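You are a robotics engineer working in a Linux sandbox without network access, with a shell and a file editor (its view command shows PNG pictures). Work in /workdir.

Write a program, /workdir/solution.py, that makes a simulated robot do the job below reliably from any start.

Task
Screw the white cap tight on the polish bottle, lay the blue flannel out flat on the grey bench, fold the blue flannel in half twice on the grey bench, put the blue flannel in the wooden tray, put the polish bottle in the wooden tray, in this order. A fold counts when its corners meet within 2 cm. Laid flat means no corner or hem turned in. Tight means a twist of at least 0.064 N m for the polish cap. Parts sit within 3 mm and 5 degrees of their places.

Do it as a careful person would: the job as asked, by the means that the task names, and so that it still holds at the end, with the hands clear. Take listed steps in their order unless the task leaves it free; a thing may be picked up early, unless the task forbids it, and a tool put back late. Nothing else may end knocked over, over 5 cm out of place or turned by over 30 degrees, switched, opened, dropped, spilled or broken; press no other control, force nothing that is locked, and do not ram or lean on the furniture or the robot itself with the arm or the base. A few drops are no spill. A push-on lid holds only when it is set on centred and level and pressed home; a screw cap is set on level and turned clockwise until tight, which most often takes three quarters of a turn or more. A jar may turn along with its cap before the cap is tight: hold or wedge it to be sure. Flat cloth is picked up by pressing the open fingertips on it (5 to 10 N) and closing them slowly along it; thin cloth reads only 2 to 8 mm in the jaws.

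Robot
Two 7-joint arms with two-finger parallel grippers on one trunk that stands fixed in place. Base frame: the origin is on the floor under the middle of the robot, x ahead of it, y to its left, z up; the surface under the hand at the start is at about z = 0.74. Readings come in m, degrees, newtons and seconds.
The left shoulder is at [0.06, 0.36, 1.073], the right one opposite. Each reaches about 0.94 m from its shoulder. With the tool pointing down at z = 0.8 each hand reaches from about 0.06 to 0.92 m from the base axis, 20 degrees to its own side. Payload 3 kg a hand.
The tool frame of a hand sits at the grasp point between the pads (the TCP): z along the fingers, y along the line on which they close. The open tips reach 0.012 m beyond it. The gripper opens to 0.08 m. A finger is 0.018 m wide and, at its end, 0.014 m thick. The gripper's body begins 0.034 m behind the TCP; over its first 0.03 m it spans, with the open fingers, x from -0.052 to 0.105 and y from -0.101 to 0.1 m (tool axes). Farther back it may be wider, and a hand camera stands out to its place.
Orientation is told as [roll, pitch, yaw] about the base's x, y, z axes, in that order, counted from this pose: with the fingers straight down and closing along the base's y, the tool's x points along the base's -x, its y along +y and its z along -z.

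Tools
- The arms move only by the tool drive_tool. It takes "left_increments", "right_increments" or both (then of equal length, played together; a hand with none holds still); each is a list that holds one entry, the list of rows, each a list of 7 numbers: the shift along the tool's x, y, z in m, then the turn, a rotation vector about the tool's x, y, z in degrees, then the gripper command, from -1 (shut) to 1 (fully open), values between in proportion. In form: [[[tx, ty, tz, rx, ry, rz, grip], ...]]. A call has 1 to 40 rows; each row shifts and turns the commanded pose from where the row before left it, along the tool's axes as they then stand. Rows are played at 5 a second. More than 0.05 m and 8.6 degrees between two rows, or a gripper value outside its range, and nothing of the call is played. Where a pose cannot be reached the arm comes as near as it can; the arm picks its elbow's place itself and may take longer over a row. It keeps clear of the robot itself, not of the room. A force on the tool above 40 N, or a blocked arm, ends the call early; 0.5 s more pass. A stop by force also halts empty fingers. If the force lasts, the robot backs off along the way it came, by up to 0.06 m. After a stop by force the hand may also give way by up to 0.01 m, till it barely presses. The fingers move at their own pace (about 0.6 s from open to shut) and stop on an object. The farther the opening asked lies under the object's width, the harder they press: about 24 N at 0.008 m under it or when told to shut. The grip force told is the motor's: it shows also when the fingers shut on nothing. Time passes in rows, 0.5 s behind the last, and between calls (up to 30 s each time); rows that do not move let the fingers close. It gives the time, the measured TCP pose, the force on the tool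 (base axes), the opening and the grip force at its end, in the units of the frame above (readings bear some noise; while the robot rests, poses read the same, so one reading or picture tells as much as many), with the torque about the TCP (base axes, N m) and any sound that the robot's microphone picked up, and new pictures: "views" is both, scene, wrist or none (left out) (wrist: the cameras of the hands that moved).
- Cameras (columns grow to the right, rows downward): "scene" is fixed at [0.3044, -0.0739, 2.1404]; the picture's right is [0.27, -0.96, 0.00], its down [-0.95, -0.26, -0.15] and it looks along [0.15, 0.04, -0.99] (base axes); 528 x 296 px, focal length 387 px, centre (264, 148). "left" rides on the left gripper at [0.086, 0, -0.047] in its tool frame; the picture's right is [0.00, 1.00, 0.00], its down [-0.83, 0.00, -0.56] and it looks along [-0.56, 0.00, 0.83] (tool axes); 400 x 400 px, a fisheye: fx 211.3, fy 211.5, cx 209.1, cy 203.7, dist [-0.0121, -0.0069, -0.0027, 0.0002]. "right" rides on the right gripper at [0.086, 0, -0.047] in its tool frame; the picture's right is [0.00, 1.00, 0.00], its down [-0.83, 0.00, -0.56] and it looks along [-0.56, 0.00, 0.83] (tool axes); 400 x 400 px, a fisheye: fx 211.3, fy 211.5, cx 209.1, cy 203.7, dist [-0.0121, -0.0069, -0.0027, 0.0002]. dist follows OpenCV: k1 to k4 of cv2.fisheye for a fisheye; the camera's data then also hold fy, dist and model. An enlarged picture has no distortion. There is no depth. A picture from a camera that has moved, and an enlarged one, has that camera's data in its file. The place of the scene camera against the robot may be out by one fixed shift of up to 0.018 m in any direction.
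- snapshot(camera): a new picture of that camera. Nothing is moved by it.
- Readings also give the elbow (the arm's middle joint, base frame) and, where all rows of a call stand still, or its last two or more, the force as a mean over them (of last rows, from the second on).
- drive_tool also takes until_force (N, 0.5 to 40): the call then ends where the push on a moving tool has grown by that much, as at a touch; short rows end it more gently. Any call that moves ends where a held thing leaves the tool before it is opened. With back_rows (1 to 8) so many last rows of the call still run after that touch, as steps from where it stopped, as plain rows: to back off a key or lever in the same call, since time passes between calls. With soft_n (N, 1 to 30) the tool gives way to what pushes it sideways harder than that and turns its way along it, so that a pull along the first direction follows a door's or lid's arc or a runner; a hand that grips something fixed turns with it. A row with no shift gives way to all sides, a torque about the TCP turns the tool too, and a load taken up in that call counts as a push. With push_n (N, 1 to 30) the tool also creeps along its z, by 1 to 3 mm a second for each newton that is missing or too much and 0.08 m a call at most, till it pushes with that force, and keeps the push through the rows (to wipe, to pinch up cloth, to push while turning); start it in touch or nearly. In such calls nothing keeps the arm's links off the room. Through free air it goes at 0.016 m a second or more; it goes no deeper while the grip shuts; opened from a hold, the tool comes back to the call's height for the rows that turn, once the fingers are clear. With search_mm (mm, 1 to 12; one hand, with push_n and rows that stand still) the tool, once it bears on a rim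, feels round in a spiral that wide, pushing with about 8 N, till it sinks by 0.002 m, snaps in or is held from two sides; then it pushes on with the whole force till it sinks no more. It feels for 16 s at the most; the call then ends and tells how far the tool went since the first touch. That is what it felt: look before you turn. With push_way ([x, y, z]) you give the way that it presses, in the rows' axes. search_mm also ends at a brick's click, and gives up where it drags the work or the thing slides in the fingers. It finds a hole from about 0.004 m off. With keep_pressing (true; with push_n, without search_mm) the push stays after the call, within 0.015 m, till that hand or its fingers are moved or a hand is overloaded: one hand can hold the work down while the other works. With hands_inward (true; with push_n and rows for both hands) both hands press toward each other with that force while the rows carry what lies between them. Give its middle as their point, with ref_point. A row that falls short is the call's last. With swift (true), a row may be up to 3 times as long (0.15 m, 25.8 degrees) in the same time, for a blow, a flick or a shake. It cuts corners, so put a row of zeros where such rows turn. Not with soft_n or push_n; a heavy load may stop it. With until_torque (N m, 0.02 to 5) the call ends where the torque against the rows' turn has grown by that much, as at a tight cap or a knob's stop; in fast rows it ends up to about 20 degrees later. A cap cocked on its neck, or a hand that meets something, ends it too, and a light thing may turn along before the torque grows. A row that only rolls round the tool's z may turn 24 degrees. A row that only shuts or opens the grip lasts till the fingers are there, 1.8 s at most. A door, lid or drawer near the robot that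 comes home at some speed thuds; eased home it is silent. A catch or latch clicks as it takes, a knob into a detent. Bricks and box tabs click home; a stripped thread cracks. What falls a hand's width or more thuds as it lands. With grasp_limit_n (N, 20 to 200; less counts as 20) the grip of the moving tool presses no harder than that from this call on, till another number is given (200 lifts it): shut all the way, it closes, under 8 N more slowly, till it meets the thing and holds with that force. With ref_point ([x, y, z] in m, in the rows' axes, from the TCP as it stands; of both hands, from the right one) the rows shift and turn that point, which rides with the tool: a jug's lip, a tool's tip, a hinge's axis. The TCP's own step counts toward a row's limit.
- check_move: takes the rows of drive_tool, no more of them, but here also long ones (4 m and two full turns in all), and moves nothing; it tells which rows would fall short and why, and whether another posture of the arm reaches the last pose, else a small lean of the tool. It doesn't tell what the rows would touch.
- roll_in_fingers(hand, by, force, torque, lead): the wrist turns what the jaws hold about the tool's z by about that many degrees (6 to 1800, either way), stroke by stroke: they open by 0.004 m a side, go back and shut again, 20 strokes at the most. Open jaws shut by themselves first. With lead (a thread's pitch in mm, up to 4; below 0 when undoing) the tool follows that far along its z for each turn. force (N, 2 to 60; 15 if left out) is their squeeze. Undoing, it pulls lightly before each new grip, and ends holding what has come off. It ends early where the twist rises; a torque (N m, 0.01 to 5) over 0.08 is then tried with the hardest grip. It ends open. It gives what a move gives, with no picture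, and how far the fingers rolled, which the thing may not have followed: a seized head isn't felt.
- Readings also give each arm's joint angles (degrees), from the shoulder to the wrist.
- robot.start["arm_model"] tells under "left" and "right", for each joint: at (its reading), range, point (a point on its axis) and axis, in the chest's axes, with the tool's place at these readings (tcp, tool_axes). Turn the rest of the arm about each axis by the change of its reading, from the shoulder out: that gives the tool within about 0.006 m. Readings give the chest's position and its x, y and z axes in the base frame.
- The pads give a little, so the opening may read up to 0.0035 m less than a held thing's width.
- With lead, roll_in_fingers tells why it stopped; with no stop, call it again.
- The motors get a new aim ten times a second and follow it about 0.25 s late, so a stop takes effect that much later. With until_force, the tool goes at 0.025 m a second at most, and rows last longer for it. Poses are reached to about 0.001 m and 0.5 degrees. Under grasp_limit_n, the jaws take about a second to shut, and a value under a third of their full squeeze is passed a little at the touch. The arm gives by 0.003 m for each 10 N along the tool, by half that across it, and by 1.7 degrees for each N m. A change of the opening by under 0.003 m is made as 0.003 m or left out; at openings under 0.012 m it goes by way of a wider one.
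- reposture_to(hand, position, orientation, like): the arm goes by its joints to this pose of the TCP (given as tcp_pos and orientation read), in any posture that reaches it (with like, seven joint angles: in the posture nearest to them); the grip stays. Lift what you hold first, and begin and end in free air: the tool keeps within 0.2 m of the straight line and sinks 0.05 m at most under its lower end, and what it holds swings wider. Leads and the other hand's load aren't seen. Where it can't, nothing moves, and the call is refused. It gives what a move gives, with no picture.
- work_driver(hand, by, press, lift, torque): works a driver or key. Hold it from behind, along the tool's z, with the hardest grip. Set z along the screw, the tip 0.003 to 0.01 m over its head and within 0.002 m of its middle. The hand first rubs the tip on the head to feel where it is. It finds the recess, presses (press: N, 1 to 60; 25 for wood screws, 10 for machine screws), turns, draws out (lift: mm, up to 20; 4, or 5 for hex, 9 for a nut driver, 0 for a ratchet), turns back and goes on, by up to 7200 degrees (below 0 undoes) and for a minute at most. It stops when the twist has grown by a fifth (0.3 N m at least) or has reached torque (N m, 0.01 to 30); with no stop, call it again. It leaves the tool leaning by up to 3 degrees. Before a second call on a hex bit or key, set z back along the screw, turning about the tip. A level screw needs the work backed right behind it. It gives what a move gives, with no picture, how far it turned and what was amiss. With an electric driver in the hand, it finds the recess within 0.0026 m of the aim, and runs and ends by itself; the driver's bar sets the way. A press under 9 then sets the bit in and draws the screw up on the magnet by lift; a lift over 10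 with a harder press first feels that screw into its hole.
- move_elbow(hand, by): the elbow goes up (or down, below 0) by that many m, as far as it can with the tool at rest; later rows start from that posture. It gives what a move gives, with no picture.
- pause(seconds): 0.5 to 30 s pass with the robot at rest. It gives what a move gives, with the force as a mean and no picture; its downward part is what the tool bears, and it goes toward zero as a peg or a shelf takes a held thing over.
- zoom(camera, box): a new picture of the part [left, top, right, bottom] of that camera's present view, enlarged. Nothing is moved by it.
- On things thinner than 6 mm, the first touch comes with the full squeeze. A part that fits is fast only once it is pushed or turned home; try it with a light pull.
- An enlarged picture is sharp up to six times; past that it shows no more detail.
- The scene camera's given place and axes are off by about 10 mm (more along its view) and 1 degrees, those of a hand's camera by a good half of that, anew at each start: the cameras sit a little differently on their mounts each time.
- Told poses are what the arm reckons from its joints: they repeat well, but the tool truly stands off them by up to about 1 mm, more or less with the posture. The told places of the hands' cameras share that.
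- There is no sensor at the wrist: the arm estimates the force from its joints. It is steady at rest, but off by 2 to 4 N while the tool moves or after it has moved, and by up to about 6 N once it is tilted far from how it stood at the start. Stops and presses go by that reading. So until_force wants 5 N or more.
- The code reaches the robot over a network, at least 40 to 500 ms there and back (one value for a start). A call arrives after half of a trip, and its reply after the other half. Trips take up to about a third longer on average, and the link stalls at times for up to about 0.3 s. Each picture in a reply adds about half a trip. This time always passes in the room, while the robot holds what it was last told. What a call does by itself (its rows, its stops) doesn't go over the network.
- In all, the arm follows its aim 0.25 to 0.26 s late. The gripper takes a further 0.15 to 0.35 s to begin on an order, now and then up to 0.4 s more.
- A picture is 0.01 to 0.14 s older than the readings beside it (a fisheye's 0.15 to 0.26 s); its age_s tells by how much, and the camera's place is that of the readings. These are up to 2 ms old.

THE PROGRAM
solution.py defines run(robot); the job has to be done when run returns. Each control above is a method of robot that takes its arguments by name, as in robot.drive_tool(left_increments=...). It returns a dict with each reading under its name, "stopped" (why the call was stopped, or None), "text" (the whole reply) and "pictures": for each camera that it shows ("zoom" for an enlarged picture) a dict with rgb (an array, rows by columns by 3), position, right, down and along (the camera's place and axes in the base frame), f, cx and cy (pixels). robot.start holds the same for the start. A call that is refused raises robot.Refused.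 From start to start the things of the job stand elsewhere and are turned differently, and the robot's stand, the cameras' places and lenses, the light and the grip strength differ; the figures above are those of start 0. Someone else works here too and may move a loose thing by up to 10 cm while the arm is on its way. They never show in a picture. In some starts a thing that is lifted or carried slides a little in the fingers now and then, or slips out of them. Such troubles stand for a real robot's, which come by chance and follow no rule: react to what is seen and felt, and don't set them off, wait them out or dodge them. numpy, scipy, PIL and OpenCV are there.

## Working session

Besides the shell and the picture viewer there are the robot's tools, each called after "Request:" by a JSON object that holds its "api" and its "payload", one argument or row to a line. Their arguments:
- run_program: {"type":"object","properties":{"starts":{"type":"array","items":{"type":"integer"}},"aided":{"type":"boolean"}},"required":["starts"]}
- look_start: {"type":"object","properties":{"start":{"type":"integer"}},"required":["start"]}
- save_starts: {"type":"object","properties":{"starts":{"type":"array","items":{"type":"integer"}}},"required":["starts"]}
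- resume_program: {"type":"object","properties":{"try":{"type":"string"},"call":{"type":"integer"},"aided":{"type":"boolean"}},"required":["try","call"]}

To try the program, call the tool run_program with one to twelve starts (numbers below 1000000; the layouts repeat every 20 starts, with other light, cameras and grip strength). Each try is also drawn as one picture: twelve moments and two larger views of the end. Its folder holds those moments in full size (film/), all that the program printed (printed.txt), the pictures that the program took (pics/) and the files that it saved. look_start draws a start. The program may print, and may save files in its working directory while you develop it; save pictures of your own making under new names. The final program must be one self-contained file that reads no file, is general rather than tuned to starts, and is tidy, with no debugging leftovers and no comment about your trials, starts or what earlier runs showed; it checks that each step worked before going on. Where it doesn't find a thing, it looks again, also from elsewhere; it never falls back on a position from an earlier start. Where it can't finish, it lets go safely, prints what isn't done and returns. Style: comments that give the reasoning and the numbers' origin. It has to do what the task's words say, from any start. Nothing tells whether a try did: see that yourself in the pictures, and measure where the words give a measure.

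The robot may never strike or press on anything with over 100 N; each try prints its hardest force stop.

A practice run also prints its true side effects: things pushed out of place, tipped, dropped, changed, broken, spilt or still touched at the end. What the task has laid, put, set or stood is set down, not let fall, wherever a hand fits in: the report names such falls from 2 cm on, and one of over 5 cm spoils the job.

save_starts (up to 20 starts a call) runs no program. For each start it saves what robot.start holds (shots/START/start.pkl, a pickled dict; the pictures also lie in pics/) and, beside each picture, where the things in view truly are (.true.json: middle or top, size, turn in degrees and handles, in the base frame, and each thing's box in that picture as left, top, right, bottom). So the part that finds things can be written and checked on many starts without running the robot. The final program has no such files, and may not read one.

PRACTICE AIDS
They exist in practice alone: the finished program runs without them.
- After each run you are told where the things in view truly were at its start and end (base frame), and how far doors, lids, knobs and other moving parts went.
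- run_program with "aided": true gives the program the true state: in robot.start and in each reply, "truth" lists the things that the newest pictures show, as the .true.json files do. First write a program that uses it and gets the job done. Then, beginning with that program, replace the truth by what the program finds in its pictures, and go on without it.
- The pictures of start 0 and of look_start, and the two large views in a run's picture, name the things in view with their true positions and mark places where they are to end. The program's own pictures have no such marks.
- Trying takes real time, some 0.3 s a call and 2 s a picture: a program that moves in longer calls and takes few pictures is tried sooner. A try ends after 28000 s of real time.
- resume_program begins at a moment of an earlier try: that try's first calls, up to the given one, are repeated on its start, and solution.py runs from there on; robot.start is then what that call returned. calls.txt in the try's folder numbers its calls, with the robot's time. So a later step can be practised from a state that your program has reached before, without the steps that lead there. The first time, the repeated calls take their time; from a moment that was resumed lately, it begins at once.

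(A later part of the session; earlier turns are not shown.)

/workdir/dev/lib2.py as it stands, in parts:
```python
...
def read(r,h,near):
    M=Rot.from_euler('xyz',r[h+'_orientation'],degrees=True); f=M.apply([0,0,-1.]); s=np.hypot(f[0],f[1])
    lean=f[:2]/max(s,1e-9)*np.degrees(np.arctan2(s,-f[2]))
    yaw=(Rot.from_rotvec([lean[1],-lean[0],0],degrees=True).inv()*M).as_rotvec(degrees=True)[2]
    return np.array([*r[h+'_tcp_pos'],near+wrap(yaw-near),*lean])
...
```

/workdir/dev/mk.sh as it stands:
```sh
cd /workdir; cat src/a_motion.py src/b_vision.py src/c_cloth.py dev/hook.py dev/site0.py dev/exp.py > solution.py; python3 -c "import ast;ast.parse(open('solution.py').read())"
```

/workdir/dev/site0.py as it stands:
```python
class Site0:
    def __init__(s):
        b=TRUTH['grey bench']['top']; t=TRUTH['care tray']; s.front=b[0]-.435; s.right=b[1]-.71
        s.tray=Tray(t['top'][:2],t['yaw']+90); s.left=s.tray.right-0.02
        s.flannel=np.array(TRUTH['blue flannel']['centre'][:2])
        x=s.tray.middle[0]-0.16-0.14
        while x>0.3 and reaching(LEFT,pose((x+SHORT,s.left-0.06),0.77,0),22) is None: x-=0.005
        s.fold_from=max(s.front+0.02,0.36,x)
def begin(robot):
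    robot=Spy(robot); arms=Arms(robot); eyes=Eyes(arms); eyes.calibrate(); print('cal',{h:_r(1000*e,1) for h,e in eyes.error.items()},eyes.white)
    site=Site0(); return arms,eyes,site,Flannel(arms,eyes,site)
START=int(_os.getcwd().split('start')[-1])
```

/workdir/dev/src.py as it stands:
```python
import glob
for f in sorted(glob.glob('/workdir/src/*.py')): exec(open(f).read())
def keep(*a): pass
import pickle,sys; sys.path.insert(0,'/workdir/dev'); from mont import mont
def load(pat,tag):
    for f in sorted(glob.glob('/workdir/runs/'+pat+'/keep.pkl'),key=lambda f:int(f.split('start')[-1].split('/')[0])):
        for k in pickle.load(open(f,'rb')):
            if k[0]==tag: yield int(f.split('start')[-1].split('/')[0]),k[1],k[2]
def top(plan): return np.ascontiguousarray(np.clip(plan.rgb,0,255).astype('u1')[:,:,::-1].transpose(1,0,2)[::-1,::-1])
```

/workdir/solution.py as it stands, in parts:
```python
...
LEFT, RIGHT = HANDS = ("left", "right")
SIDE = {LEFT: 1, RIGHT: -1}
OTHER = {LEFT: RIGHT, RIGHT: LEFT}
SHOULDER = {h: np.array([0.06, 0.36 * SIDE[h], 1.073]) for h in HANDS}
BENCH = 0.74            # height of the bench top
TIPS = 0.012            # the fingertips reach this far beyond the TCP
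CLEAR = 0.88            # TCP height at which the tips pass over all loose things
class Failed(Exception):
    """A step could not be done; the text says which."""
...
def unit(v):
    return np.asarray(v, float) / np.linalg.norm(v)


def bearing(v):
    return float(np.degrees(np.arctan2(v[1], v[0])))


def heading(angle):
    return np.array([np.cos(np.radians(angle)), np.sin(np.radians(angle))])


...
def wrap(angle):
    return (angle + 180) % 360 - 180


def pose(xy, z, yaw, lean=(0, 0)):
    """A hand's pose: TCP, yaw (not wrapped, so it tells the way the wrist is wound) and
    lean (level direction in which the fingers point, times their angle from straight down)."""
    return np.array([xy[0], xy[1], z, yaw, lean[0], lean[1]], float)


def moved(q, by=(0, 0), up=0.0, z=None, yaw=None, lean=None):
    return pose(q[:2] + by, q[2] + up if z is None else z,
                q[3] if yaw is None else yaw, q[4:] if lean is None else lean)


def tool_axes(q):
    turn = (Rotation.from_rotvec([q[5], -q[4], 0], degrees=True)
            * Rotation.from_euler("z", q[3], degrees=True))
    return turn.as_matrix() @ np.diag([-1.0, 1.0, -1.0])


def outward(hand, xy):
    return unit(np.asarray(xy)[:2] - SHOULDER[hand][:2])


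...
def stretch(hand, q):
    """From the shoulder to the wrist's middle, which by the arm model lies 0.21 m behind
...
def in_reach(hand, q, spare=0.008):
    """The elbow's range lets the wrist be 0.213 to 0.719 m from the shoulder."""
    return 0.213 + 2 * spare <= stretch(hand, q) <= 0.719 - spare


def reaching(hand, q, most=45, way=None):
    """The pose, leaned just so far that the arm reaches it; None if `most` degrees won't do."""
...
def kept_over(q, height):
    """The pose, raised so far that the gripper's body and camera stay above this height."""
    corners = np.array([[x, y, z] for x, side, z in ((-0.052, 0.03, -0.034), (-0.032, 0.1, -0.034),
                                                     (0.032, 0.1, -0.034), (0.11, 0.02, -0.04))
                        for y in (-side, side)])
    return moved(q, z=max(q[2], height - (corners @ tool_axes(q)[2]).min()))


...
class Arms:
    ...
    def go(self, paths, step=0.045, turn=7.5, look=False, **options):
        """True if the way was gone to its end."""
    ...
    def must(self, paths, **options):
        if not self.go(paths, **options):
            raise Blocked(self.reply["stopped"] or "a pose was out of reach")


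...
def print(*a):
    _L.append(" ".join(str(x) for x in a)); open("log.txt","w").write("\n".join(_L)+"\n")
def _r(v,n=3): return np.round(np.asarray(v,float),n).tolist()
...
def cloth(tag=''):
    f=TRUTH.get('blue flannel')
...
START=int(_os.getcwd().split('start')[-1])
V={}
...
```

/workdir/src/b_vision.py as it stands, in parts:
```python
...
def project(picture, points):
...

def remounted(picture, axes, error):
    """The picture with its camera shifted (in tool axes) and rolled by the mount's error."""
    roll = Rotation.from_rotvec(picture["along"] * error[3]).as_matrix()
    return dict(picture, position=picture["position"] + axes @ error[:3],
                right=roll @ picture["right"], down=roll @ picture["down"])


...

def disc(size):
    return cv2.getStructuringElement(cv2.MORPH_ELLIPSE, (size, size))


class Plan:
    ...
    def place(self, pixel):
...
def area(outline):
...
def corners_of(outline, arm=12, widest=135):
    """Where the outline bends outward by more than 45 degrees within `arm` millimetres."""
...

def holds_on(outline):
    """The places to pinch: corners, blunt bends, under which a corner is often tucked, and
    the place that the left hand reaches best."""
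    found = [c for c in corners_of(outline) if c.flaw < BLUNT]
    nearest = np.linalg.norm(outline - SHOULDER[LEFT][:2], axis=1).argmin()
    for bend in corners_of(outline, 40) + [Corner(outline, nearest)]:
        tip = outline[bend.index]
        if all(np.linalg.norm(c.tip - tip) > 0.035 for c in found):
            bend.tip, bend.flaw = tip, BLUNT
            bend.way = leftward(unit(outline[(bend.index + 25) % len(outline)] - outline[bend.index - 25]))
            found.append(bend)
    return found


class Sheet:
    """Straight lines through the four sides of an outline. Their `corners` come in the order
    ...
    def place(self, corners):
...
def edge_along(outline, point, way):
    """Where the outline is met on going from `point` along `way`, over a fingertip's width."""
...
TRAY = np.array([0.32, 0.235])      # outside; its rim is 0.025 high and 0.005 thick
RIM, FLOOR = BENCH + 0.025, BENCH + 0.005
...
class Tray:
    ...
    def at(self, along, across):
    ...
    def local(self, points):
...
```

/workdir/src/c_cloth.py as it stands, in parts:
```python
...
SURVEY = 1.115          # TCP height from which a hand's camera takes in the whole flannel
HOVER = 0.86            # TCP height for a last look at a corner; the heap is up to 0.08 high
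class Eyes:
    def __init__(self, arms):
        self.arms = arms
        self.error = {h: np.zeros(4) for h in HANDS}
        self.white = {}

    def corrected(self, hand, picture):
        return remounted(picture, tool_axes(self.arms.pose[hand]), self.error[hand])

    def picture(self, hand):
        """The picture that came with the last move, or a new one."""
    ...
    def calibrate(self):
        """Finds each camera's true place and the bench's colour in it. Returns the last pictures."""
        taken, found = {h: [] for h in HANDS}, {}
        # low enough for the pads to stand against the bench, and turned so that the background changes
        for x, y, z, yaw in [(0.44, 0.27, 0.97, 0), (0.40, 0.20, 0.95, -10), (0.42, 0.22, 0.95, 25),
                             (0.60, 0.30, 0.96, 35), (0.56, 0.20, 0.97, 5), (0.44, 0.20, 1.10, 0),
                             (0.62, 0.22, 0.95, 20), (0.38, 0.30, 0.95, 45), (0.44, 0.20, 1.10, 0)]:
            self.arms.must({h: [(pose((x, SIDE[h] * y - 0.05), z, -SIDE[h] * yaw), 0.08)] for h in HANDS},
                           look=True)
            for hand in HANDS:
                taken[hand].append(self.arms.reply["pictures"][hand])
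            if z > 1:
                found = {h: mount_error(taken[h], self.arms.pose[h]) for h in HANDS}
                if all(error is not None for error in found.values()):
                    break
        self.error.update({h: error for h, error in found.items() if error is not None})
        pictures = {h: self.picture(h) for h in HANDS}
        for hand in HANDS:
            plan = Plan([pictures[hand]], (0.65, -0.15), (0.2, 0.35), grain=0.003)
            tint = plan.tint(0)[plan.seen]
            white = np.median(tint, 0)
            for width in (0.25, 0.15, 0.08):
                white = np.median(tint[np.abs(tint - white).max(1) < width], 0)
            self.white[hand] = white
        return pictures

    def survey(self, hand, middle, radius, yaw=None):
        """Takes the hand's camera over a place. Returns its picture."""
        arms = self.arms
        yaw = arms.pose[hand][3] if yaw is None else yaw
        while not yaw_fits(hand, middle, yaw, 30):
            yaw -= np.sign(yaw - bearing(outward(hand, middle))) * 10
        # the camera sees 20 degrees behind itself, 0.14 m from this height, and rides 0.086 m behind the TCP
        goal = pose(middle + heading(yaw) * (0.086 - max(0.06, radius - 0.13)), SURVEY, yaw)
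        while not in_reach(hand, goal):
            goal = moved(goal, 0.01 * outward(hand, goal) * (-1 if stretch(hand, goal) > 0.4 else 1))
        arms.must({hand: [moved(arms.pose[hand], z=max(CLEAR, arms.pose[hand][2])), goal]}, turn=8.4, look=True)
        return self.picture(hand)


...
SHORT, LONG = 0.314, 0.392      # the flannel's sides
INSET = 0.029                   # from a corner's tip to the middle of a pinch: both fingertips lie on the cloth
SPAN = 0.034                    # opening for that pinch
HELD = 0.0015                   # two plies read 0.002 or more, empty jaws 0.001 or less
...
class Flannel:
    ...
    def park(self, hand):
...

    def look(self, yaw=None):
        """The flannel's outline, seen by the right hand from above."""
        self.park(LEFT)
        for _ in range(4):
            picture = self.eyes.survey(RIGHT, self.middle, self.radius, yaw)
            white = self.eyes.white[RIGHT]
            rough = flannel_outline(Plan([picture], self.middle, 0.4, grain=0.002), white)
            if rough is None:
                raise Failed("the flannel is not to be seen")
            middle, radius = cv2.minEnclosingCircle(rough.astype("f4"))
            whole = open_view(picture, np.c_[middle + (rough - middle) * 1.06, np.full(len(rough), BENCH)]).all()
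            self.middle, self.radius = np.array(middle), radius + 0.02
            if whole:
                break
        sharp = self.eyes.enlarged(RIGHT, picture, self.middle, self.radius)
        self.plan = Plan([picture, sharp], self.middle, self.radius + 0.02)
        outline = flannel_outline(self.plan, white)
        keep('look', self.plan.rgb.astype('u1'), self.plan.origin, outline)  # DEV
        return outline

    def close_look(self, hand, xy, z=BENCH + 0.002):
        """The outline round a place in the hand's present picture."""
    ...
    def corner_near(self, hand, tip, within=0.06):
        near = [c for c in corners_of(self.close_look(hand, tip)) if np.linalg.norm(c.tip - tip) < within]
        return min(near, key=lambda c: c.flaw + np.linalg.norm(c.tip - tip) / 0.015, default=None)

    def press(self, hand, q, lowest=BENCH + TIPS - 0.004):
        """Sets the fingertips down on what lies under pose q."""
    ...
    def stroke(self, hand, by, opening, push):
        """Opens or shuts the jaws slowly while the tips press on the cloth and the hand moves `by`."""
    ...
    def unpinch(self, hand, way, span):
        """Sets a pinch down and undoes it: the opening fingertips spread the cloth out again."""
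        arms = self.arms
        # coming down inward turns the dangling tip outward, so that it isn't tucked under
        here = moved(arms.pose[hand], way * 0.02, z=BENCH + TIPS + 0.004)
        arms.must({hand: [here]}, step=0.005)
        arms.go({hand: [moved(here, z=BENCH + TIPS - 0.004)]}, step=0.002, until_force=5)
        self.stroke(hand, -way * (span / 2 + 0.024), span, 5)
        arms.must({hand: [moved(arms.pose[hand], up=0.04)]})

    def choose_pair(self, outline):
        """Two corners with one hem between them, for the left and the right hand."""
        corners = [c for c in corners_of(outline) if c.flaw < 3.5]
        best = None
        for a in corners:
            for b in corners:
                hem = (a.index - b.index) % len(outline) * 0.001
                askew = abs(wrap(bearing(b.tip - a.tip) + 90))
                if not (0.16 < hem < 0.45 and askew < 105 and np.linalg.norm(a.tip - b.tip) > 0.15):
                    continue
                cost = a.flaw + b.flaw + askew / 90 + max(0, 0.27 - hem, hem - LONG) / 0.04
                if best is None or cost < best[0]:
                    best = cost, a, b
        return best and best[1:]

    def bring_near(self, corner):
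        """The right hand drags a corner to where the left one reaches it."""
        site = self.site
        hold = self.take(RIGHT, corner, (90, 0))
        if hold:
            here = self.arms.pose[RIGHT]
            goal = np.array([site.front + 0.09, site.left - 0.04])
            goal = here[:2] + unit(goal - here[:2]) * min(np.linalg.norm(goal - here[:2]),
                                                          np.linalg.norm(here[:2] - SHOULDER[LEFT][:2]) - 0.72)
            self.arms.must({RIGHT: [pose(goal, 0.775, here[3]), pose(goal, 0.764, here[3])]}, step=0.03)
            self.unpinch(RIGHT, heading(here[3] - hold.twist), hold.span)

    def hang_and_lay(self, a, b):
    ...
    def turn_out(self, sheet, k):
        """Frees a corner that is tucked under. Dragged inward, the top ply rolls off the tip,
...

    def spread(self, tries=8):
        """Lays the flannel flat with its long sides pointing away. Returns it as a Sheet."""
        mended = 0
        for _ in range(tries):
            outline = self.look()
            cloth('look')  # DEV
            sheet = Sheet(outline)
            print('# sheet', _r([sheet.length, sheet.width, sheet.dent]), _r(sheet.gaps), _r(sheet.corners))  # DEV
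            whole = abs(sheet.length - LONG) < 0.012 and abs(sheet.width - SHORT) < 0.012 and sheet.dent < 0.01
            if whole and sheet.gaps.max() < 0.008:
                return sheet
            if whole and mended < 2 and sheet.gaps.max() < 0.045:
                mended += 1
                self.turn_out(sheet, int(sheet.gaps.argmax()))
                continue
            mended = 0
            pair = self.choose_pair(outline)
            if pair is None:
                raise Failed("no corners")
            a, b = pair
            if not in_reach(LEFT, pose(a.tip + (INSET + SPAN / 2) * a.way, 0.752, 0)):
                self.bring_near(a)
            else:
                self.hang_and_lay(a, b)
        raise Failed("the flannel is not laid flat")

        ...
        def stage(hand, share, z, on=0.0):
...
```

```bash
cd /workdir; cat dev/exp_mid1.py; echo -----; cat dev/ba.py; ls runs | tail -30; ls runs/031_start49 runs/031_start49/film | head -80
```

```text
def mid_pinch(F,hand,xy,w,span,push=7):
    arms=F.arms
    yaw=bearing(w)-180*(hand==LEFT); here=arms.pose[hand]
    q=pose(xy,0.76,yaw)
    arms.must({hand:[(moved(here,z=max(here[2],0.86)),span),moved(q,z=0.86)]})
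    F.press(hand,q); F.stroke(hand,np.zeros(2),0.0,push)
    arms.must({hand:[moved(arms.pose[hand],up=0.012)]},look=True); cloth('pinched')
    return arms.width[hand]>HELD
def carry_lay(F,end,beta,sign,D):
    arms=F.arms; P={h:arms.pose[h].copy() for h in HANDS}
    mid=(P[LEFT]+P[RIGHT])[:2]/2; gap=(P[LEFT]-P[RIGHT])[:2]; L=np.linalg.norm(gap); b0=bearing(gap)
    def both(m,z,b): return {h:pose(m+SIDE[h]*heading(b)*L/2,z,b-180*(h==LEFT)) for h in HANDS}
    def go(ps,**k): arms.must({h:[p[h] for p in ps] for h in HANDS},**k)
    top=BENCH+TIPS+D+0.01
    go([both(mid,top,b0)],step=0.02,look=True); cloth('hang')
    u=sign*heading(beta-90); s=end-u*(D+0.05)
    go([both(mid+(s-mid)*k/4,top,b0+(beta-b0)*k/4) for k in range(1,5)],step=0.02,turn=5,look=True); cloth('hang2')
    go([both(s+u*a,z,beta) for a,z in [(0.35*D,top-0.3*D),(0.8*D,top-0.72*D),(D+0.02,0.78),(D+0.05,0.765)]],step=0.015,look=True); cloth('laid')
    arms.must({h:[(None,0.03)]*3+[moved(arms.pose[h],z=0.86)] for h in HANDS},look=True); cloth('released')
def run(robot):
    arms,eyes,site,F=begin(robot); v=(START//20)%6
    try:
        try: F.spread(1)
        except Blocked: raise
        except Failed: pass
        out=F.look(); F.flat(out); C=cloth('flat')[:,:2]
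        C=C[np.argsort([(bearing(p-C.mean(0))-90)%360 for p in C])]
        w=unit(C[0]-C[1]); u=np.array([w[1],-w[0]])
        span,off=[(0.04,0),(0.06,0),(0.08,0),(0.04,0.008),(0.06,0.008),(0.05,-0.008)][v]
        if not mid_pinch(F,RIGHT,C[1]+unit(C[2]-C[1])*(LONG/2+off)+0.016*w,w,span): return
        if not mid_pinch(F,LEFT,C[0]+unit(C[3]-C[0])*(LONG/2+off)-0.016*w,w,span): return
        end=np.array([site.front+0.27,C[:,1].mean()])
        carry_lay(F,end,115,1,LONG/2)
        F.middle=end-0.09*heading(25); F.radius=0.22; out=F.look(); C=cloth('fold1')[:,:2]
        box=cv2.minAreaRect(out.astype('f4')); print('box',box)
        c=np.array(box[0]); B=cv2.boxPoints(box); e=[B[1]-B[0],B[2]-B[1]]; e.sort(key=np.linalg.norm); w=unit(e[0]); w=w*np.sign(w@heading(25)); L=np.linalg.norm(e[0])
        c=c+np.array([w[1],-w[0]])*((C.mean(0)-c)@np.array([w[1],-w[0]]))
        if not mid_pinch(F,RIGHT,c-w*(L/2-0.025),w,span,10): return
        if not mid_pinch(F,LEFT,c+w*(L/2-0.02),w,span,10): return
        end=np.array([site.front+0.25,c[1]])
        carry_lay(F,end,90,1,SHORT/2)
        F.middle=end-[0.08,0]; F.radius=0.16; out=F.look(); C=cloth('fold2')
    except Failed as e: print('FAILED',e)
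-----
import sys,json,time; sys.path.insert(0,'/workdir/dev')
exec(open('/workdir/src/a_motion.py').read()); exec(open('/workdir/src/b_vision.py').read())
import glob; from mont import mont
def load(f):
    j=json.load(open(f[:-4]+'.json')); p={k:(np.array(v) if isinstance(v,list) else v) for k,v in j.items()}; p['rgb']=cv2.imread(f)[...,::-1].copy(); return p
def cam(p,e):
    A=np.c_[p['right'],p['down'],p['along']]; B=A@Rotation.from_rotvec(e[3:6]).as_matrix()
    return dict(p,position=p['position']+A@e[:3],right=B[:,0],down=B[:,1],along=B[:,2],f=p['f']*(1+e[6]),fy=p['fy']*(1+e[6]),cx=p['cx']+e[7],cy=p['cy']+e[8])
def rays(p,px):
    d=(px-[p['cx'],p['cy']])/[p['f'],p['fy']]; r=np.linalg.norm(d,axis=-1,keepdims=True)+1e-12; a=r.copy()
    for _ in range(4): a=r/np.polyval([*p['dist'][::-1],1],a*a)
    v=np.concatenate([d/r*np.sin(a),np.cos(a)],-1); return v@np.array([p['right'],p['down'],p['along']])
def matches(P):
    sift=cv2.SIFT_create(contrastThreshold=0.015); F=[]
    for p in P:
        pl=Plan([p],p['position'][:2],0.42,grain=0.0012)
        k,d=sift.detectAndCompute(cv2.cvtColor(pl.rgb.astype('u1'),cv2.COLOR_RGB2GRAY),cv2.erode(pl.seen.astype('u1'),disc(15)))
        xy=pl.place(np.array([q.pt for q in k])); F.append((xy,d,project(p,np.c_[xy,np.full(len(xy),pl.z)])))
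    M=[]
    for i in range(len(P)):
        for j in range(i):
            near=(np.linalg.norm(F[i][0][:,None]-F[j][0][None],axis=-1)<0.07).astype('u1')
            m=cv2.BFMatcher().knnMatch(F[i][1],F[j][1],2,near)
            g=[a[0] for a in m if len(a)==2 and a[0].distance<0.6*a[1].distance and a[0].distance<220]
            if g: M.append((i,j,F[i][2][[a.queryIdx for a in g]],F[j][2][[a.trainIdx for a in g]]))
    return M
def fit(P,M,lens):
    def res(e):
        C=[cam(p,e) for p in P]; out=[]
        for i,j,a,b in M:
            ra,rb=rays(C[i],a),rays(C[j],b); t=unit(C[i]['position']-C[j]['position'])
            na,nb=np.cross(t,ra),np.cross(t,rb)
            out.append((na*rb).sum(1)/np.sqrt((na**2).sum(1)+(nb**2).sum(1))*211/0.4)
        return np.concatenate(out+[e/np.array([.006]*3+[.012]*3+[.03*lens+1e-6]+[4*lens+1e-6]*2)])
    r=least_squares(res,np.zeros(9),x_scale=np.array([.006]*3+[.012]*3+[.03,4,4])); r=least_squares(res,r.x,loss='cauchy',x_scale=np.array([.006]*3+[.012]*3+[.03,4,4]))
    sd=np.sqrt(np.diag(np.linalg.inv(r.jac.T@r.jac))); return r.x,sd,np.median(np.abs(r.fun))*0.4,r.cost
if __name__=='__main__':
  np.set_printoptions(precision=1,suppress=True,linewidth=200); S=np.array([1e3]*7+[1,1])
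  for s,h in [(69,'right'),(29,'right'),(109,'right'),(69,'left'),(29,'left'),(109,'left')]:
    P=[load(f) for f in sorted(glob.glob(f'/workdir/runs/022_start{s}/pics/*{h}.png'))[:9]]; P=[p for p in P if p['position'][2]>0.98]
    t=time.time(); M=matches(P); print(s,h,len(P),sum(len(m[2]) for m in M),round(time.time()-t,1))
    for lens in (0,1):
        e,sd,med,c=fit(P,M,lens); print('  ',e*S,sd*S,round(med,2),round(c))
029_start214
029_start234
029_start34
029_start54
029_start74
029_start94
030_start0
030_start11
030_start12
030_start15
030_start16
030_start17
030_start19
030_start2
030_start3
030_start4
030_start6
030_start8
031_start113
031_start134
031_start158
031_start164
031_start197
031_start209
031_start234
031_start27
031_start3
031_start49
031_start70
031_start92
runs/031_start49:
c001_left.jpg
c001_right.jpg
c002_left.jpg
c002_right.jpg
c003_left.jpg
c003_right.jpg
c004_left.jpg
c004_right.jpg
c005_left.jpg
c005_right.jpg
c006_left.jpg
c006_right.jpg
c008_right.jpg
c009_zoom.jpg
c011_right.jpg
c020_left.jpg
c027_left.jpg
c039_right.jpg
c040_zoom.jpg
c042_right.jpg
c051_left.jpg
c069_right.jpg
c070_zoom.jpg
c075_right.jpg
c080_right.jpg
c081_right.jpg
c082_zoom.jpg
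c083_right.jpg
c084_zoom.jpg
c095_right.jpg
c096_zoom.jpg
c097_right.jpg
c101_right.jpg
c103_left.jpg
c107_left.jpg
c108_left.jpg
c108_right.jpg
c109_left.jpg
c109_right.jpg
c110_left.jpg
c110_right.jpg
c113_right.jpg
c114_zoom.jpg
c116_left.jpg
c120_left.jpg
c121_left.jpg
c122_left.jpg
c125_right.jpg
c126_zoom.jpg
calls.txt
film
film.png
keep.pkl
log.txt
pics
printed.txt
solution.py

runs/031_start49/film:
00_0s.png
01_21s.png
02_43s.png
03_61s.png
04_81s.png
05_101s.png
06_121s.png
07_145s.png
08_171s.png
09_209s.png
10_254s.png
11_287s.png
```

View /workdir/start0/pics/000_scene.png

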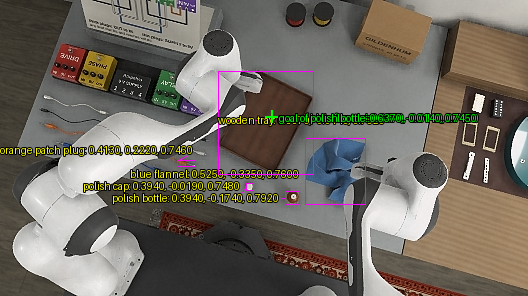

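```bash
cd /workdir; cp -r src dev/src_031; python3 - <<'E'
import re
s=open('src/b_vision.py').read()
a=s.index('def remounted'); b=s.index('def disc(size)')
s=s[:a]+'''def remounted(picture, error):
    """The picture with its camera shifted and turned by the mount's error, given in tool axes."""
    axes, change = picture["tool"], error - picture.get("error", 0)
    turn = Rotation.from_rotvec(axes @ change[3:]).as_matrix()
    return dict(picture, error=error, position=picture["position"] + axes @ change[:3],
                **{name: turn @ picture[name] for name in ("right", "down", "along")})


def find_pads(pictures, tcp):
    """The last picture, a point on each open pad, and the pixels at which these show.

    The pads are the only thing that is dark in pictures from different places. The point is where
    a pad's end meets its innermost bulge, at (0.0065, +-0.0368, 0.011) in the tool frame."""
    axes = pictures[-1]["tool"]
    grey = np.max([p["rgb"].mean(2) / np.median(p["rgb"][100:300, 100:300]) for p in pictures], 0)
    grey = cv2.GaussianBlur(grey, (0, 0), 0.7)
    seen = []
    for side in (-1, 1):
        corner = project(pictures[-1], tcp + axes @ [0, side * 0.043, 0.003]).astype(int) - 45
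        patch = cv2.resize(grey[corner[1]:corner[1] + 90, corner[0]:corner[0] + 90], None,
                           fx=4, fy=4, interpolation=cv2.INTER_CUBIC)
        dark = patch < 0.52 * np.percentile(patch, 4) + 0.48 * np.median(patch)
        dark = cv2.morphologyEx(dark.astype("u1"), cv2.MORPH_OPEN, disc(25))
        _, labels, stats, middles = cv2.connectedComponentsWithStats(dark)
        weight = stats[1:, cv2.CC_STAT_AREA] / (1 + ((middles[1:] - 180) ** 2).sum(1) / 100 ** 2)
        if len(weight) == 0:
            return None
        rows, columns = np.nonzero(labels == 1 + np.argmax(weight))
        if not 8000 < len(rows) < 30000:        # a pad covers about 28 x 42 px, here 4 times enlarged
            return None
        end = np.percentile(rows, 2)
        bulge = np.percentile(columns[rows < end + 104], 50 - 48 * side)
        seen.append(corner + (np.array([bulge, end]) + 0.5) / 4 - 0.5)
    marks = tcp + np.array([[0.0065, -0.0368, 0.011], [0.0065, 0.0368, 0.011]]) @ axes.T
    return pictures[-1], marks, np.array(seen)


def fit_mount(pads, views=()):
    """The mount's error that best explains where the pads show and, in `views`, the same points
    on the bench as (picture, places). Returns it with the points' true places and the misfit."""
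    spread = np.repeat([0.005, 0.009], 3)       # of the mounts: half the scene camera's, in m and radians
    known = [(pads[0], pads[1], pads[2])] if pads else []
    shown = [(picture, project(picture, on_bench(places))) for picture, places in views]

    def misfit(x):
        off = [(project(remounted(p, x[:6]), marks) - seen) / 0.7 for p, marks, seen in known]
        off += [(project(remounted(p, x[:6]), on_bench(x[6:])) - seen) / 0.4 for p, seen in shown]
        return np.concatenate([x[:6] / spread] + [part.ravel() for part in off])

    fit = least_squares(misfit, np.append(np.zeros(6), views[0][1] if views else []), x_scale=0.005)
    return fit.x[:6], fit.x[6:].reshape(-1, 2), fit.cost


def on_bench(places, z=BENCH + 0.002):
    places = np.reshape(places, (-1, 2))
    return np.c_[places, np.full(len(places), z)]


'''+s[b:]
open('src/b_vision.py','w').write(s)

s=open('src/c_cloth.py').read()
s=s.replace('''        self.error = {h: np.zeros(4) for h in HANDS}
        self.white = {}

    def corrected(self, hand, picture):
        return remounted(picture, tool_axes(self.arms.pose[hand]), self.error[hand])
''','''        self.error = {h: np.zeros(6) for h in HANDS}
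        self.pads, self.white = dict.fromkeys(HANDS), {}

    def corrected(self, hand, picture):
        return remounted(dict(picture, tool=tool_axes(self.arms.pose[hand])), self.error[hand])
''')
a=s.index('        taken, found = {h'); b=s.index('        pictures = {h: self.picture(h) for h in HANDS}')
s=s[:a]+'''        taken = {h: [] for h in HANDS}
        # low enough for the pads to stand against the bench, and turned so that the background changes
        for x, y, z, yaw in [(0.44, 0.27, 0.97, 0), (0.40, 0.20, 0.95, -10), (0.42, 0.22, 0.95, 25),
                             (0.60, 0.30, 0.96, 35), (0.56, 0.20, 0.97, 5), (0.44, 0.20, 1.10, 0),
                             (0.62, 0.22, 0.95, 20), (0.38, 0.30, 0.95, 45), (0.44, 0.20, 1.10, 0)]:
            self.arms.must({h: [(pose((x, SIDE[h] * y - 0.05), z, -SIDE[h] * yaw), 0.08)] for h in HANDS},
                           look=True)
            for hand in HANDS:
                taken[hand].append(self.picture(hand))
                pads = z > 1 and not self.pads[hand] and find_pads(taken[hand], self.arms.pose[hand][:3])
                if pads:
                    error, _, misfit = fit_mount(pads)
                    if misfit < 11:
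                        self.pads[hand], self.error[hand] = pads, error
            if all(self.pads.values()):
                break
'''+s[b:]
s=s.replace('''    def survey(self, hand, middle, radius, yaw=None):''','''    def survey(self, hand, middle, radius, yaw=None, aside=0.0):''')
s=s.replace('''        goal = pose(middle + heading(yaw) * (0.086 - max(0.06, radius - 0.13)), SURVEY, yaw)
''','''        goal = pose(middle + heading(yaw) * (0.086 - max(0.06, radius - 0.13)) + heading(yaw + 90) * aside, SURVEY, yaw)
''')
s=s.replace('''    def look(self, yaw=None):''','''    def look(self, yaw=None, aside=0.0):''')
s=s.replace('''            picture = self.eyes.survey(RIGHT, self.middle, self.radius, yaw)
''','''            self.picture = picture = self.eyes.survey(RIGHT, self.middle, self.radius, yaw, aside)
''')
s=s.replace("np.c_[middle + (rough - middle) * 1.06, np.full(len(rough), BENCH)]","on_bench(middle + (rough - middle) * 1.06)")
s=s.replace('''        near = [c for c in corners_of(self.close_look(hand, tip)) if np.linalg.norm(c.tip - tip) < within]
''','''        near = [c for c in holds_on(self.close_look(hand, tip), tip) if np.linalg.norm(c.tip - tip) < within]
''')
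s=s.replace("self.stroke(hand, -way * (span / 2 + 0.024), span, 5)","self.stroke(hand, -way * (span / 2 + 0.034), span, 5)")
a=s.index('    def choose_pair'); b=s.index('    def bring_near')
s=s[:a]+'''    def choose_pair(self, outline, tried):
        """Two places with a short hem between them, for the left and the right hand."""
        holds = holds_on(outline, SHOULDER[LEFT][:2])
        if area(outline) > 0.7 * SHORT * LONG:
            sheet = Sheet(outline)
            return [min(holds, key=lambda c: np.linalg.norm(c.tip - sheet.corners[k]))
                    for k in (0, 1 if sheet.length > sheet.width else 3)]

        def cost(pair):
            a, b = pair
            chord, askew = np.linalg.norm(a.tip - b.tip), abs(wrap(bearing(b.tip - a.tip) + 90))
            between = (a.index - b.index) % len(outline) * 0.001
            # one free hem runs straight and is about as long as the short side
            hem = min(behind + 8 * (1 - chord / length) + max(0, 0.26 - length, length - 0.33) / 0.05
                      for length, behind in ((between, 0), (len(outline) * 0.001 - between, 2)))
            failed = sum(np.linalg.norm(c.tip - tip) < 0.02 for c in pair for tip in tried)
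            return (a.flaw + b.flaw + askew / 90 + hem + np.linalg.norm(a.tip - SHOULDER[LEFT][:2]) / 0.05
                    + 2 * failed + 100 * (askew > 115) + 1000 * max(0, 0.15 - chord))

        return min(((a, b) for a in holds for b in holds if a.index != b.index), key=cost)

'''+s[b:]
a=s.index('    def spread(self')
s=s[:a]+'''    def draw_on(self, sheet, by):
        """Slides the flannel farther onto the bench under the open fingertips, at its far hem."""
        arms = self.arms
        start = sheet.corners[2:].mean(0) - 0.022 * sheet.ahead
        q = pose(start, 0.768, 0)
        lean = reaching(RIGHT, moved(q, (by, 0), z=BENCH + TIPS), way=np.array([1.0, 0]))[4:]
        arms.must({RIGHT: [(moved(q, z=CLEAR, lean=lean), 0.08)]}, turn=8.4)
        self.press(RIGHT, moved(q, lean=lean))
        arms.go({RIGHT: [None, moved(arms.pose[RIGHT], (by, 0))]}, step=0.008, push_n=7)
        arms.must({RIGHT: [moved(arms.pose[RIGHT], z=HOVER)]})

    def spread(self, tries=8):
        """Lays the flannel flat with its long sides pointing away. Returns it as a Sheet."""
        mended, tried, laid = 0, [], False
        for _ in range(tries):
            outline = self.look()
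            cloth('look')  # DEV
            sheet = Sheet(outline)
            sharp = [c.tip for c in corners_of(outline) if c.flaw < 1.5]
            # a corner that has only slid inward keeps its sharp tip; one that is turned in is cut off
            tucks = [gap * all(np.linalg.norm(tip - corner) > 0.015 for tip in sharp)
                     for gap, corner in zip(sheet.gaps, sheet.corners)]
            print('# sheet', _r([sheet.length, sheet.width, sheet.dent]), _r(sheet.gaps), _r(tucks), _r(sheet.corners))  # DEV
            whole = abs(sheet.length - LONG) < 0.012 and abs(sheet.width - SHORT) < 0.012 and sheet.dent < 0.01
            short_of = self.site.front + 0.015 + LONG - sheet.corners[2:, 0].min()
            if laid and short_of > 0.008 and abs(sheet.width - SHORT) < 0.02 and sheet.length > 0.22:
                laid = False
                self.draw_on(sheet, short_of + 0.005)
            elif whole and max(tucks) < 0.006:
                return sheet
            elif whole and mended < 3 and max(tucks) < 0.045:
                mended += 1
                self.turn_out(sheet, int(np.argmax(tucks)))
            else:
                a, b = self.choose_pair(outline, tried)
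                mended, laid = 0, in_reach(LEFT, pose(a.tip + (INSET + SPAN / 2) * a.way, 0.752, 0))
                if laid:
                    tried += [a.tip, b.tip]
                    self.hang_and_lay(a, b)
                else:
                    self.bring_near(a)
        raise Failed("the flannel is not laid flat")

    # ------------------------------------------------------------ folding

    def measure(self, sheet):
        """Two more looks, one from beside the last and one turned round, tell how the camera
        is tilted and turned on its mount, and so the corners' places to about a millimetre."""
        yaw = self.arms.pose[RIGHT][3]
        views = [(self.picture, sheet.corners)]
        to_body = np.sign(heading(yaw + 90) @ (SHOULDER[RIGHT][:2] + [0.45, 0] - sheet.middle))
        turned = yaw + 180 * np.sign(bearing(outward(RIGHT, sheet.middle)) + 45 - yaw)
        for yaw, aside in ((yaw, 0.17 * to_body), (turned, 0)):
            corners = Sheet(self.look(yaw, aside)).corners
            views.append((self.picture, corners))
        error, corners, misfit = fit_mount(self.eyes.pads[RIGHT], views)
        C = cloth('flat')[:, :2]; C = C[np.argsort([(bearing(p - C.mean(0)) - 90) % 360 for p in C])]  # DEV
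        keep('views', self.eyes.pads[RIGHT], views)  # DEV
        print('# mount', _r(1000 * error, 1), round(misfit, 1), _r(1000 * (corners - C), 0))  # DEV
        self.eyes.error[RIGHT] = error
        sheet.place(corners)

    def drape(self, drop, end, line, drag, leans_up, leans_down):
        """Lifts the middle line, which both hands hold, till the halves hang together `drop` long.
        Turns it to the bearing `line` and lays them down so that its middle ends at `end`."""
        arms, start = self.arms, dict(self.arms.pose)
        middle, gap = (start[LEFT] + start[RIGHT])[:2] / 2, (start[LEFT] - start[RIGHT])[:2]
        way, top = heading(line - 90), BENCH + TIPS + drop + V.get('extra', 0.01)
        begin = end - way * (drop + drag)

        def both(xy, z, share, leans):
            turn = share * wrap(line - bearing(gap))
            half = heading(bearing(gap) + turn) * np.linalg.norm(gap) / 2
            wanted = [pose(xy + SIDE[h] * half, z, start[h][3] + turn, (0, -SIDE[h] * lean))
                      for h, lean in zip(HANDS, leans)]
            return {h: kept_over(reaching(h, q), RIM + 0.004 if h == LEFT else BENCH + 0.004)
                    for h, q in zip(HANDS, wanted)}

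        first = np.array([15, leans_up[1]])
        lift = [both(middle + (begin - middle) * k, top, k, first + (leans_up - first) * k)
                for k in (0, 0.25, 0.5, 0.75, 1)]
        # the last stretch drags the hems, which draws out whatever has turned under
        lay = [both(begin + way * gone, z, 1, leans_up + np.subtract(leans_down, leans_up) * down) for gone, z, down in [
            (0.35 * drop, top - 0.3 * drop, 0.2), (0.8 * drop, top - 0.72 * drop, 0.6),
            (drop + 0.02, 0.78, 0.95), (drop + drag, 0.765, 1)]]
        arms.must({h: [stage[h] for stage in lift] for h in HANDS}, step=0.025, turn=6, look=True)
        cloth('hang')  # DEV
        arms.must({h: [stage[h] for stage in lay] for h in HANDS}, step=0.018, look=True)
        cloth('down')  # DEV
        self.middle, self.radius = end - way * drop / 2, np.hypot(drop, np.linalg.norm(gap) + 0.04) / 2 + 0.02

    def fold_once(self, sheet):
        """Pinches up the middle line at both hems, and lays the fold down beside the tray."""
        arms, site = self.arms, self.site
        self.measure(sheet)
        # The sides are a little out of square, so the line lies between the hems' way and the square one.
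        hems = unit(sheet.corners[0] + sheet.corners[3] - sheet.corners[1] - sheet.corners[2])
        across = unit(0.6 * hems + 0.4 * sheet.left)
        span = 0.046
        grasp = {h: pose(sheet.middle - 0.0015 * sheet.ahead + SIDE[h] * across * (sheet.width / 2 - 0.016),
                         BENCH + TIPS, bearing(across) - 180 * (h == LEFT)) for h in HANDS}
        grasp[LEFT] = reaching(LEFT, grasp[LEFT], 22, -across)
        if grasp[LEFT] is None:
            raise Failed("the flannel lies out of the left hand's reach")
        arms.must({h: [(moved(grasp[h], z=0.95), span), moved(grasp[h], z=0.80), moved(grasp[h], z=0.763)]
                   for h in HANDS}, turn=8.4)
        for hand in HANDS:
            arms.go({hand: [moved(grasp[hand], z=0.748)]}, step=0.002, until_force=5)
        for hand in (RIGHT, LEFT):
            self.stroke(hand, np.zeros(2), 0.0, 7)
        arms.must({h: [moved(arms.pose[h], up=0.012)] for h in HANDS})
        if min(arms.width.values()) < HELD:
            raise Failed("a pinch at the flannel's middle missed")
        # The left hand ends in front of the right one; they lean apart to keep the arms clear.
        self.drape(LONG / 2, np.array([site.fold_from + SHORT / 2, site.left - 0.03]), 176, 0.04, (45, 15), (11, 9))
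        arms.must({h: [(None, 0.03)] * 3 + [moved(arms.pose[h], z=CLEAR)] for h in HANDS})

    def scoop(self, hand, edge, inward, yaw, span, tilt):
        """Grasps all plies at an edge. One fingertip stands on the cloth; the other, tilted down
        onto the bench 0.005 m outside, sweeps the edge up against it. Returns the edge's place."""
        arms = self.arms
        sine = np.sin(np.radians(tilt))
        z = BENCH + TIPS + (span / 2 + 0.014) * sine
        offset = inward * (span / 2 - 0.005 - TIPS * sine)
        above = pose(edge + offset, 0.83, yaw, inward * tilt)
        here = arms.pose[hand]
        arms.must({hand: [(moved(here, z=max(here[2], CLEAR)), span), moved(above, z=max(CLEAR, min(here[2], 0.93))),
                          above]}, turn=8.4, look=True)
        outline = self.close_look(hand, edge, BENCH + 0.004)
        edge = edge_along(outline, edge + 0.03 * inward, -inward)
        q = pose(edge + offset, z, yaw, inward * tilt)
        arms.must({hand: [moved(q, up=0.04), moved(q, up=0.018)]})
        arms.go({hand: [moved(q, up=-0.008)]}, step=0.002, until_force=5)
        here, count = arms.pose[hand], int(span / 0.004)
        sweep = [(moved(here, inward * span / 2 * k / count, up=-span / 2 * sine * k / count), span * (1 - k / count))
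                 for k in range(count + 1)]
        arms.go({hand: [None] * 2 + sweep + [None] * 2}, push_n=7)
        arms.must({hand: [moved(arms.pose[hand], up=0.02, lean=(0, 0))]}, look=True)
        cloth('scoop')  # DEV
        return edge

    def fold_again(self, sheet):
        """Lifts the middle line once more: at the open side both plies, at the folded side the top one."""
        arms, tray = self.arms, self.site.tray
        ahead, left, span = sheet.ahead, sheet.left, 0.046
        edge = edge_along(sheet.outline, sheet.corners[1:3].mean(0) + 0.03 * left + V['off'] * ahead, -left)
        fold = edge_along(sheet.outline, edge + 0.1 * left, left)
        self.scoop(RIGHT, edge, left, bearing(ahead), V['span2'], 1.8)
        arms.must({RIGHT: [kept_over(moved(arms.pose[RIGHT], z=0.765, lean=left * V['lean']), BENCH + 0.004)]})
        grasp = reaching(LEFT, pose(fold - 0.022 * left, BENCH + TIPS, bearing(left) - 180, -10 * left), 15, -left)
        if grasp is None:
            raise Failed("the flannel lies out of the left hand's reach")
        arms.must({LEFT: [(moved(grasp, 0.06 * left, z=CLEAR), span), moved(grasp, z=0.80)]}, turn=8.4)
        self.press(LEFT, moved(grasp, z=0.77))
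        self.stroke(LEFT, np.zeros(2), 0.0, 7)
        arms.must({LEFT: [moved(arms.pose[LEFT], up=0.015)]}, look=True)
        cloth('pinch')  # DEV
        if min(arms.width.values()) < HELD:
            raise Failed("a pinch at the flannel's middle missed")
        # It is laid square to the tray, as far along it as the left hand reaches.
        beside, along = -TRAY[1] / 2 - 0.055, TRAY[0] / 2 - 0.03
        while reaching(LEFT, pose(tray.at(along, beside), 0.765, 0), 17) is None:
            along -= 0.005
        if along > 0.025 and along < 0.12:
            along = 0.025
        end = tray.at(along, beside - np.linalg.norm((arms.pose[LEFT] - arms.pose[RIGHT])[:2]) / 2)
        self.drape(SHORT / 2, end, bearing(tray.across), V['drag'], (15, V['lean']), (12, V['lean']))
        arms.must({h: [(None, 0.03)] * 3 + [moved(arms.pose[h], -0.02 * arms.pose[h][4:] / 20, z=CLEAR)] for h in HANDS})

    def into_tray(self, sheet):
        """Draws the folded flannel over the tray's rim by its closed side, toward one end of the tray."""
        arms, tray = self.arms, self.site.tray
        room = TRAY / 2 - 0.005
        goal = tray.at(np.sign(tray.local(sheet.middle)[0]) * (room[0] - sheet.length / 2 - 0.018), 0)
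        # pulled in line with its middle it doesn't turn
        edge = edge_along(sheet.outline, sheet.middle, unit(goal - sheet.middle))
        end = tray.at(tray.local(goal + edge - sheet.middle)[0], room[1] - 0.012)
        hand = min(HANDS, key=lambda h: max(stretch(h, pose(xy, BENCH + TIPS, 0)) for xy in (edge, end)))
        self.park(OTHER[hand])
        edge = self.scoop(hand, edge, -sheet.left, bearing(sheet.ahead), 0.055, V['tilt'])
        here = arms.pose[hand]
        held = (edge - here[:2]) @ sheet.left
        print('# transfer', hand, held, _r(end))  # DEV
        end = pose(end - held * tray.across, 0.772, bearing(tray.along))
        way = (end - here)[:2]
        arms.must({hand: [moved(here, 0.08 * way, z=V['zt']), moved(end, -0.55 * way, z=V['zt'])]}, step=0.012, look=True)
        cloth('half')  # DEV
        arms.must({hand: [moved(end, -0.25 * way, z=0.80), moved(end, 0.008 * tray.across, z=0.79), end]}, step=0.012, look=True)
        cloth('down')  # DEV
        arms.must({hand: [(moved(end, tray.across * 0.02 * k / 4), 0.036 * k / 4) for k in range(1, 5)] + [None] * 2
                   + [moved(end, tray.across * 0.02, z=CLEAR)]}, step=0.02)
        self.middle, self.radius = goal, 0.15
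'''
open('src/c_cloth.py','w').write(s)

s=open('src/b_vision.py').read()
s=s.replace('''def holds_on(outline):
    """The places to pinch: corners, blunt bends, under which a corner is often tucked, and
    the place that the left hand reaches best."""''','''def holds_on(outline, point):
    """The places to pinch: corners, blunt bends, under which a corner is often tucked, and
    the place nearest to a point."""''').replace("np.linalg.norm(outline - SHOULDER[LEFT][:2], axis=1).argmin()","np.linalg.norm(outline - point, axis=1).argmin()")
open('src/b_vision.py','w').write(s)
E
cat > dev/exp.py <<'E'
def run(robot):
    arms,eyes,site,F=begin(robot); v=(START//20)%12
    V.update(drag=[0.04,0.08][v%2],off=0.0,span2=[0.045,0.035,0.045][v//2%3],lean=[28,28,34][v//2%3],tilt=6.5,zt=[0.818,0.828][v//6])
    print('# variant',V,site.fold_from)
    try:
        sheet=F.spread(6); F.fold_once(sheet); sheet=Sheet(F.look()); cloth('fold1')
        print('# sheet', _r([sheet.length, sheet.width, sheet.dent]), _r(sheet.gaps), _r(sheet.corners))
        V['extra']=[0.01,0.025][v//6]
        F.fold_again(sheet); sheet=Sheet(F.look()); C=cloth('fold2')
        print('# sheet', _r([sheet.length, sheet.width, sheet.dent]), _r(sheet.gaps), _r(sheet.corners))
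        F.into_tray(sheet); F.look(); cloth('tray')
    except Failed as e: print('FAILED',e)
E
sh dev/mk.sh; python3 -m pyflakes solution.py 2>/dev/null | head; cat > dev/t7.py <<'E'
exec(open('/workdir/dev/src.py').read())
import json
def ld(f):
    j=json.load(open(f[:-4]+'.json')); p={k:(np.array(v) if isinstance(v,list) else v) for k,v in j.items()}; p['rgb']=cv2.imread(f)[...,::-1].copy(); return p
for d in sorted(glob.glob('/workdir/runs/031*'))[:5]:
    P=[ld(f) for f in sorted(glob.glob(d+'/pics/*right.png'))[1:7]]
    q=pose((0.44,-0.25),1.10,0)
    for p in P: p['tool']=tool_axes(q)
    pads=find_pads(P,q[:3]); print(np.round(fit_mount(pads)[0]*1000,1),fit_mount(pads)[2],[l for l in open(d+'/log.txt') if l.startswith('cal')][0][:90])
E
python3 dev/t7.py
```

```text
[-7.5  6.4  5.6 -7.8 -0.   2.8] 3.2135631411393577 cal {'left': [1.5, -2.6, -4.9, -0.5], 'right': [-7.6, 6.2, 5.2, 8.5]} {'left': array([-0.0
[-4.6  2.8  2.4 -1.4 -0.3 -0.3] 0.7187190617905538 cal {'left': [1.4, 0.5, -0.1, -2.3], 'right': [-5.1, 3.5, 2.2, 1.7]} {'left': array([-0.02
[11.   5.3 -9.4 -2.1 -0.2 -0.5] 4.94530373907024 cal {'left': [-5.9, -2.8, 8.7, 8.2], 'right': [9.5, 4.6, -9.8, 2.8]} {'left': array([ 0.02
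[ 11.3  -3.8 -10.3 -10.   -0.6   8.9] 6.980261364764472 cal {'left': [-4.5, 0.0, 0.5, -3.3], 'right': [11.0, -3.3, -10.0, 10.5]} {'left': array([-
[ 1.8 -2.  -4.4  1.1 -0.8  0.1] 0.5468773848386941 cal {'left': [3.4, 1.0, 1.1, -0.9], 'right': [1.3, -1.1, -4.6, -3.2]} {'left': array([-0.0
```

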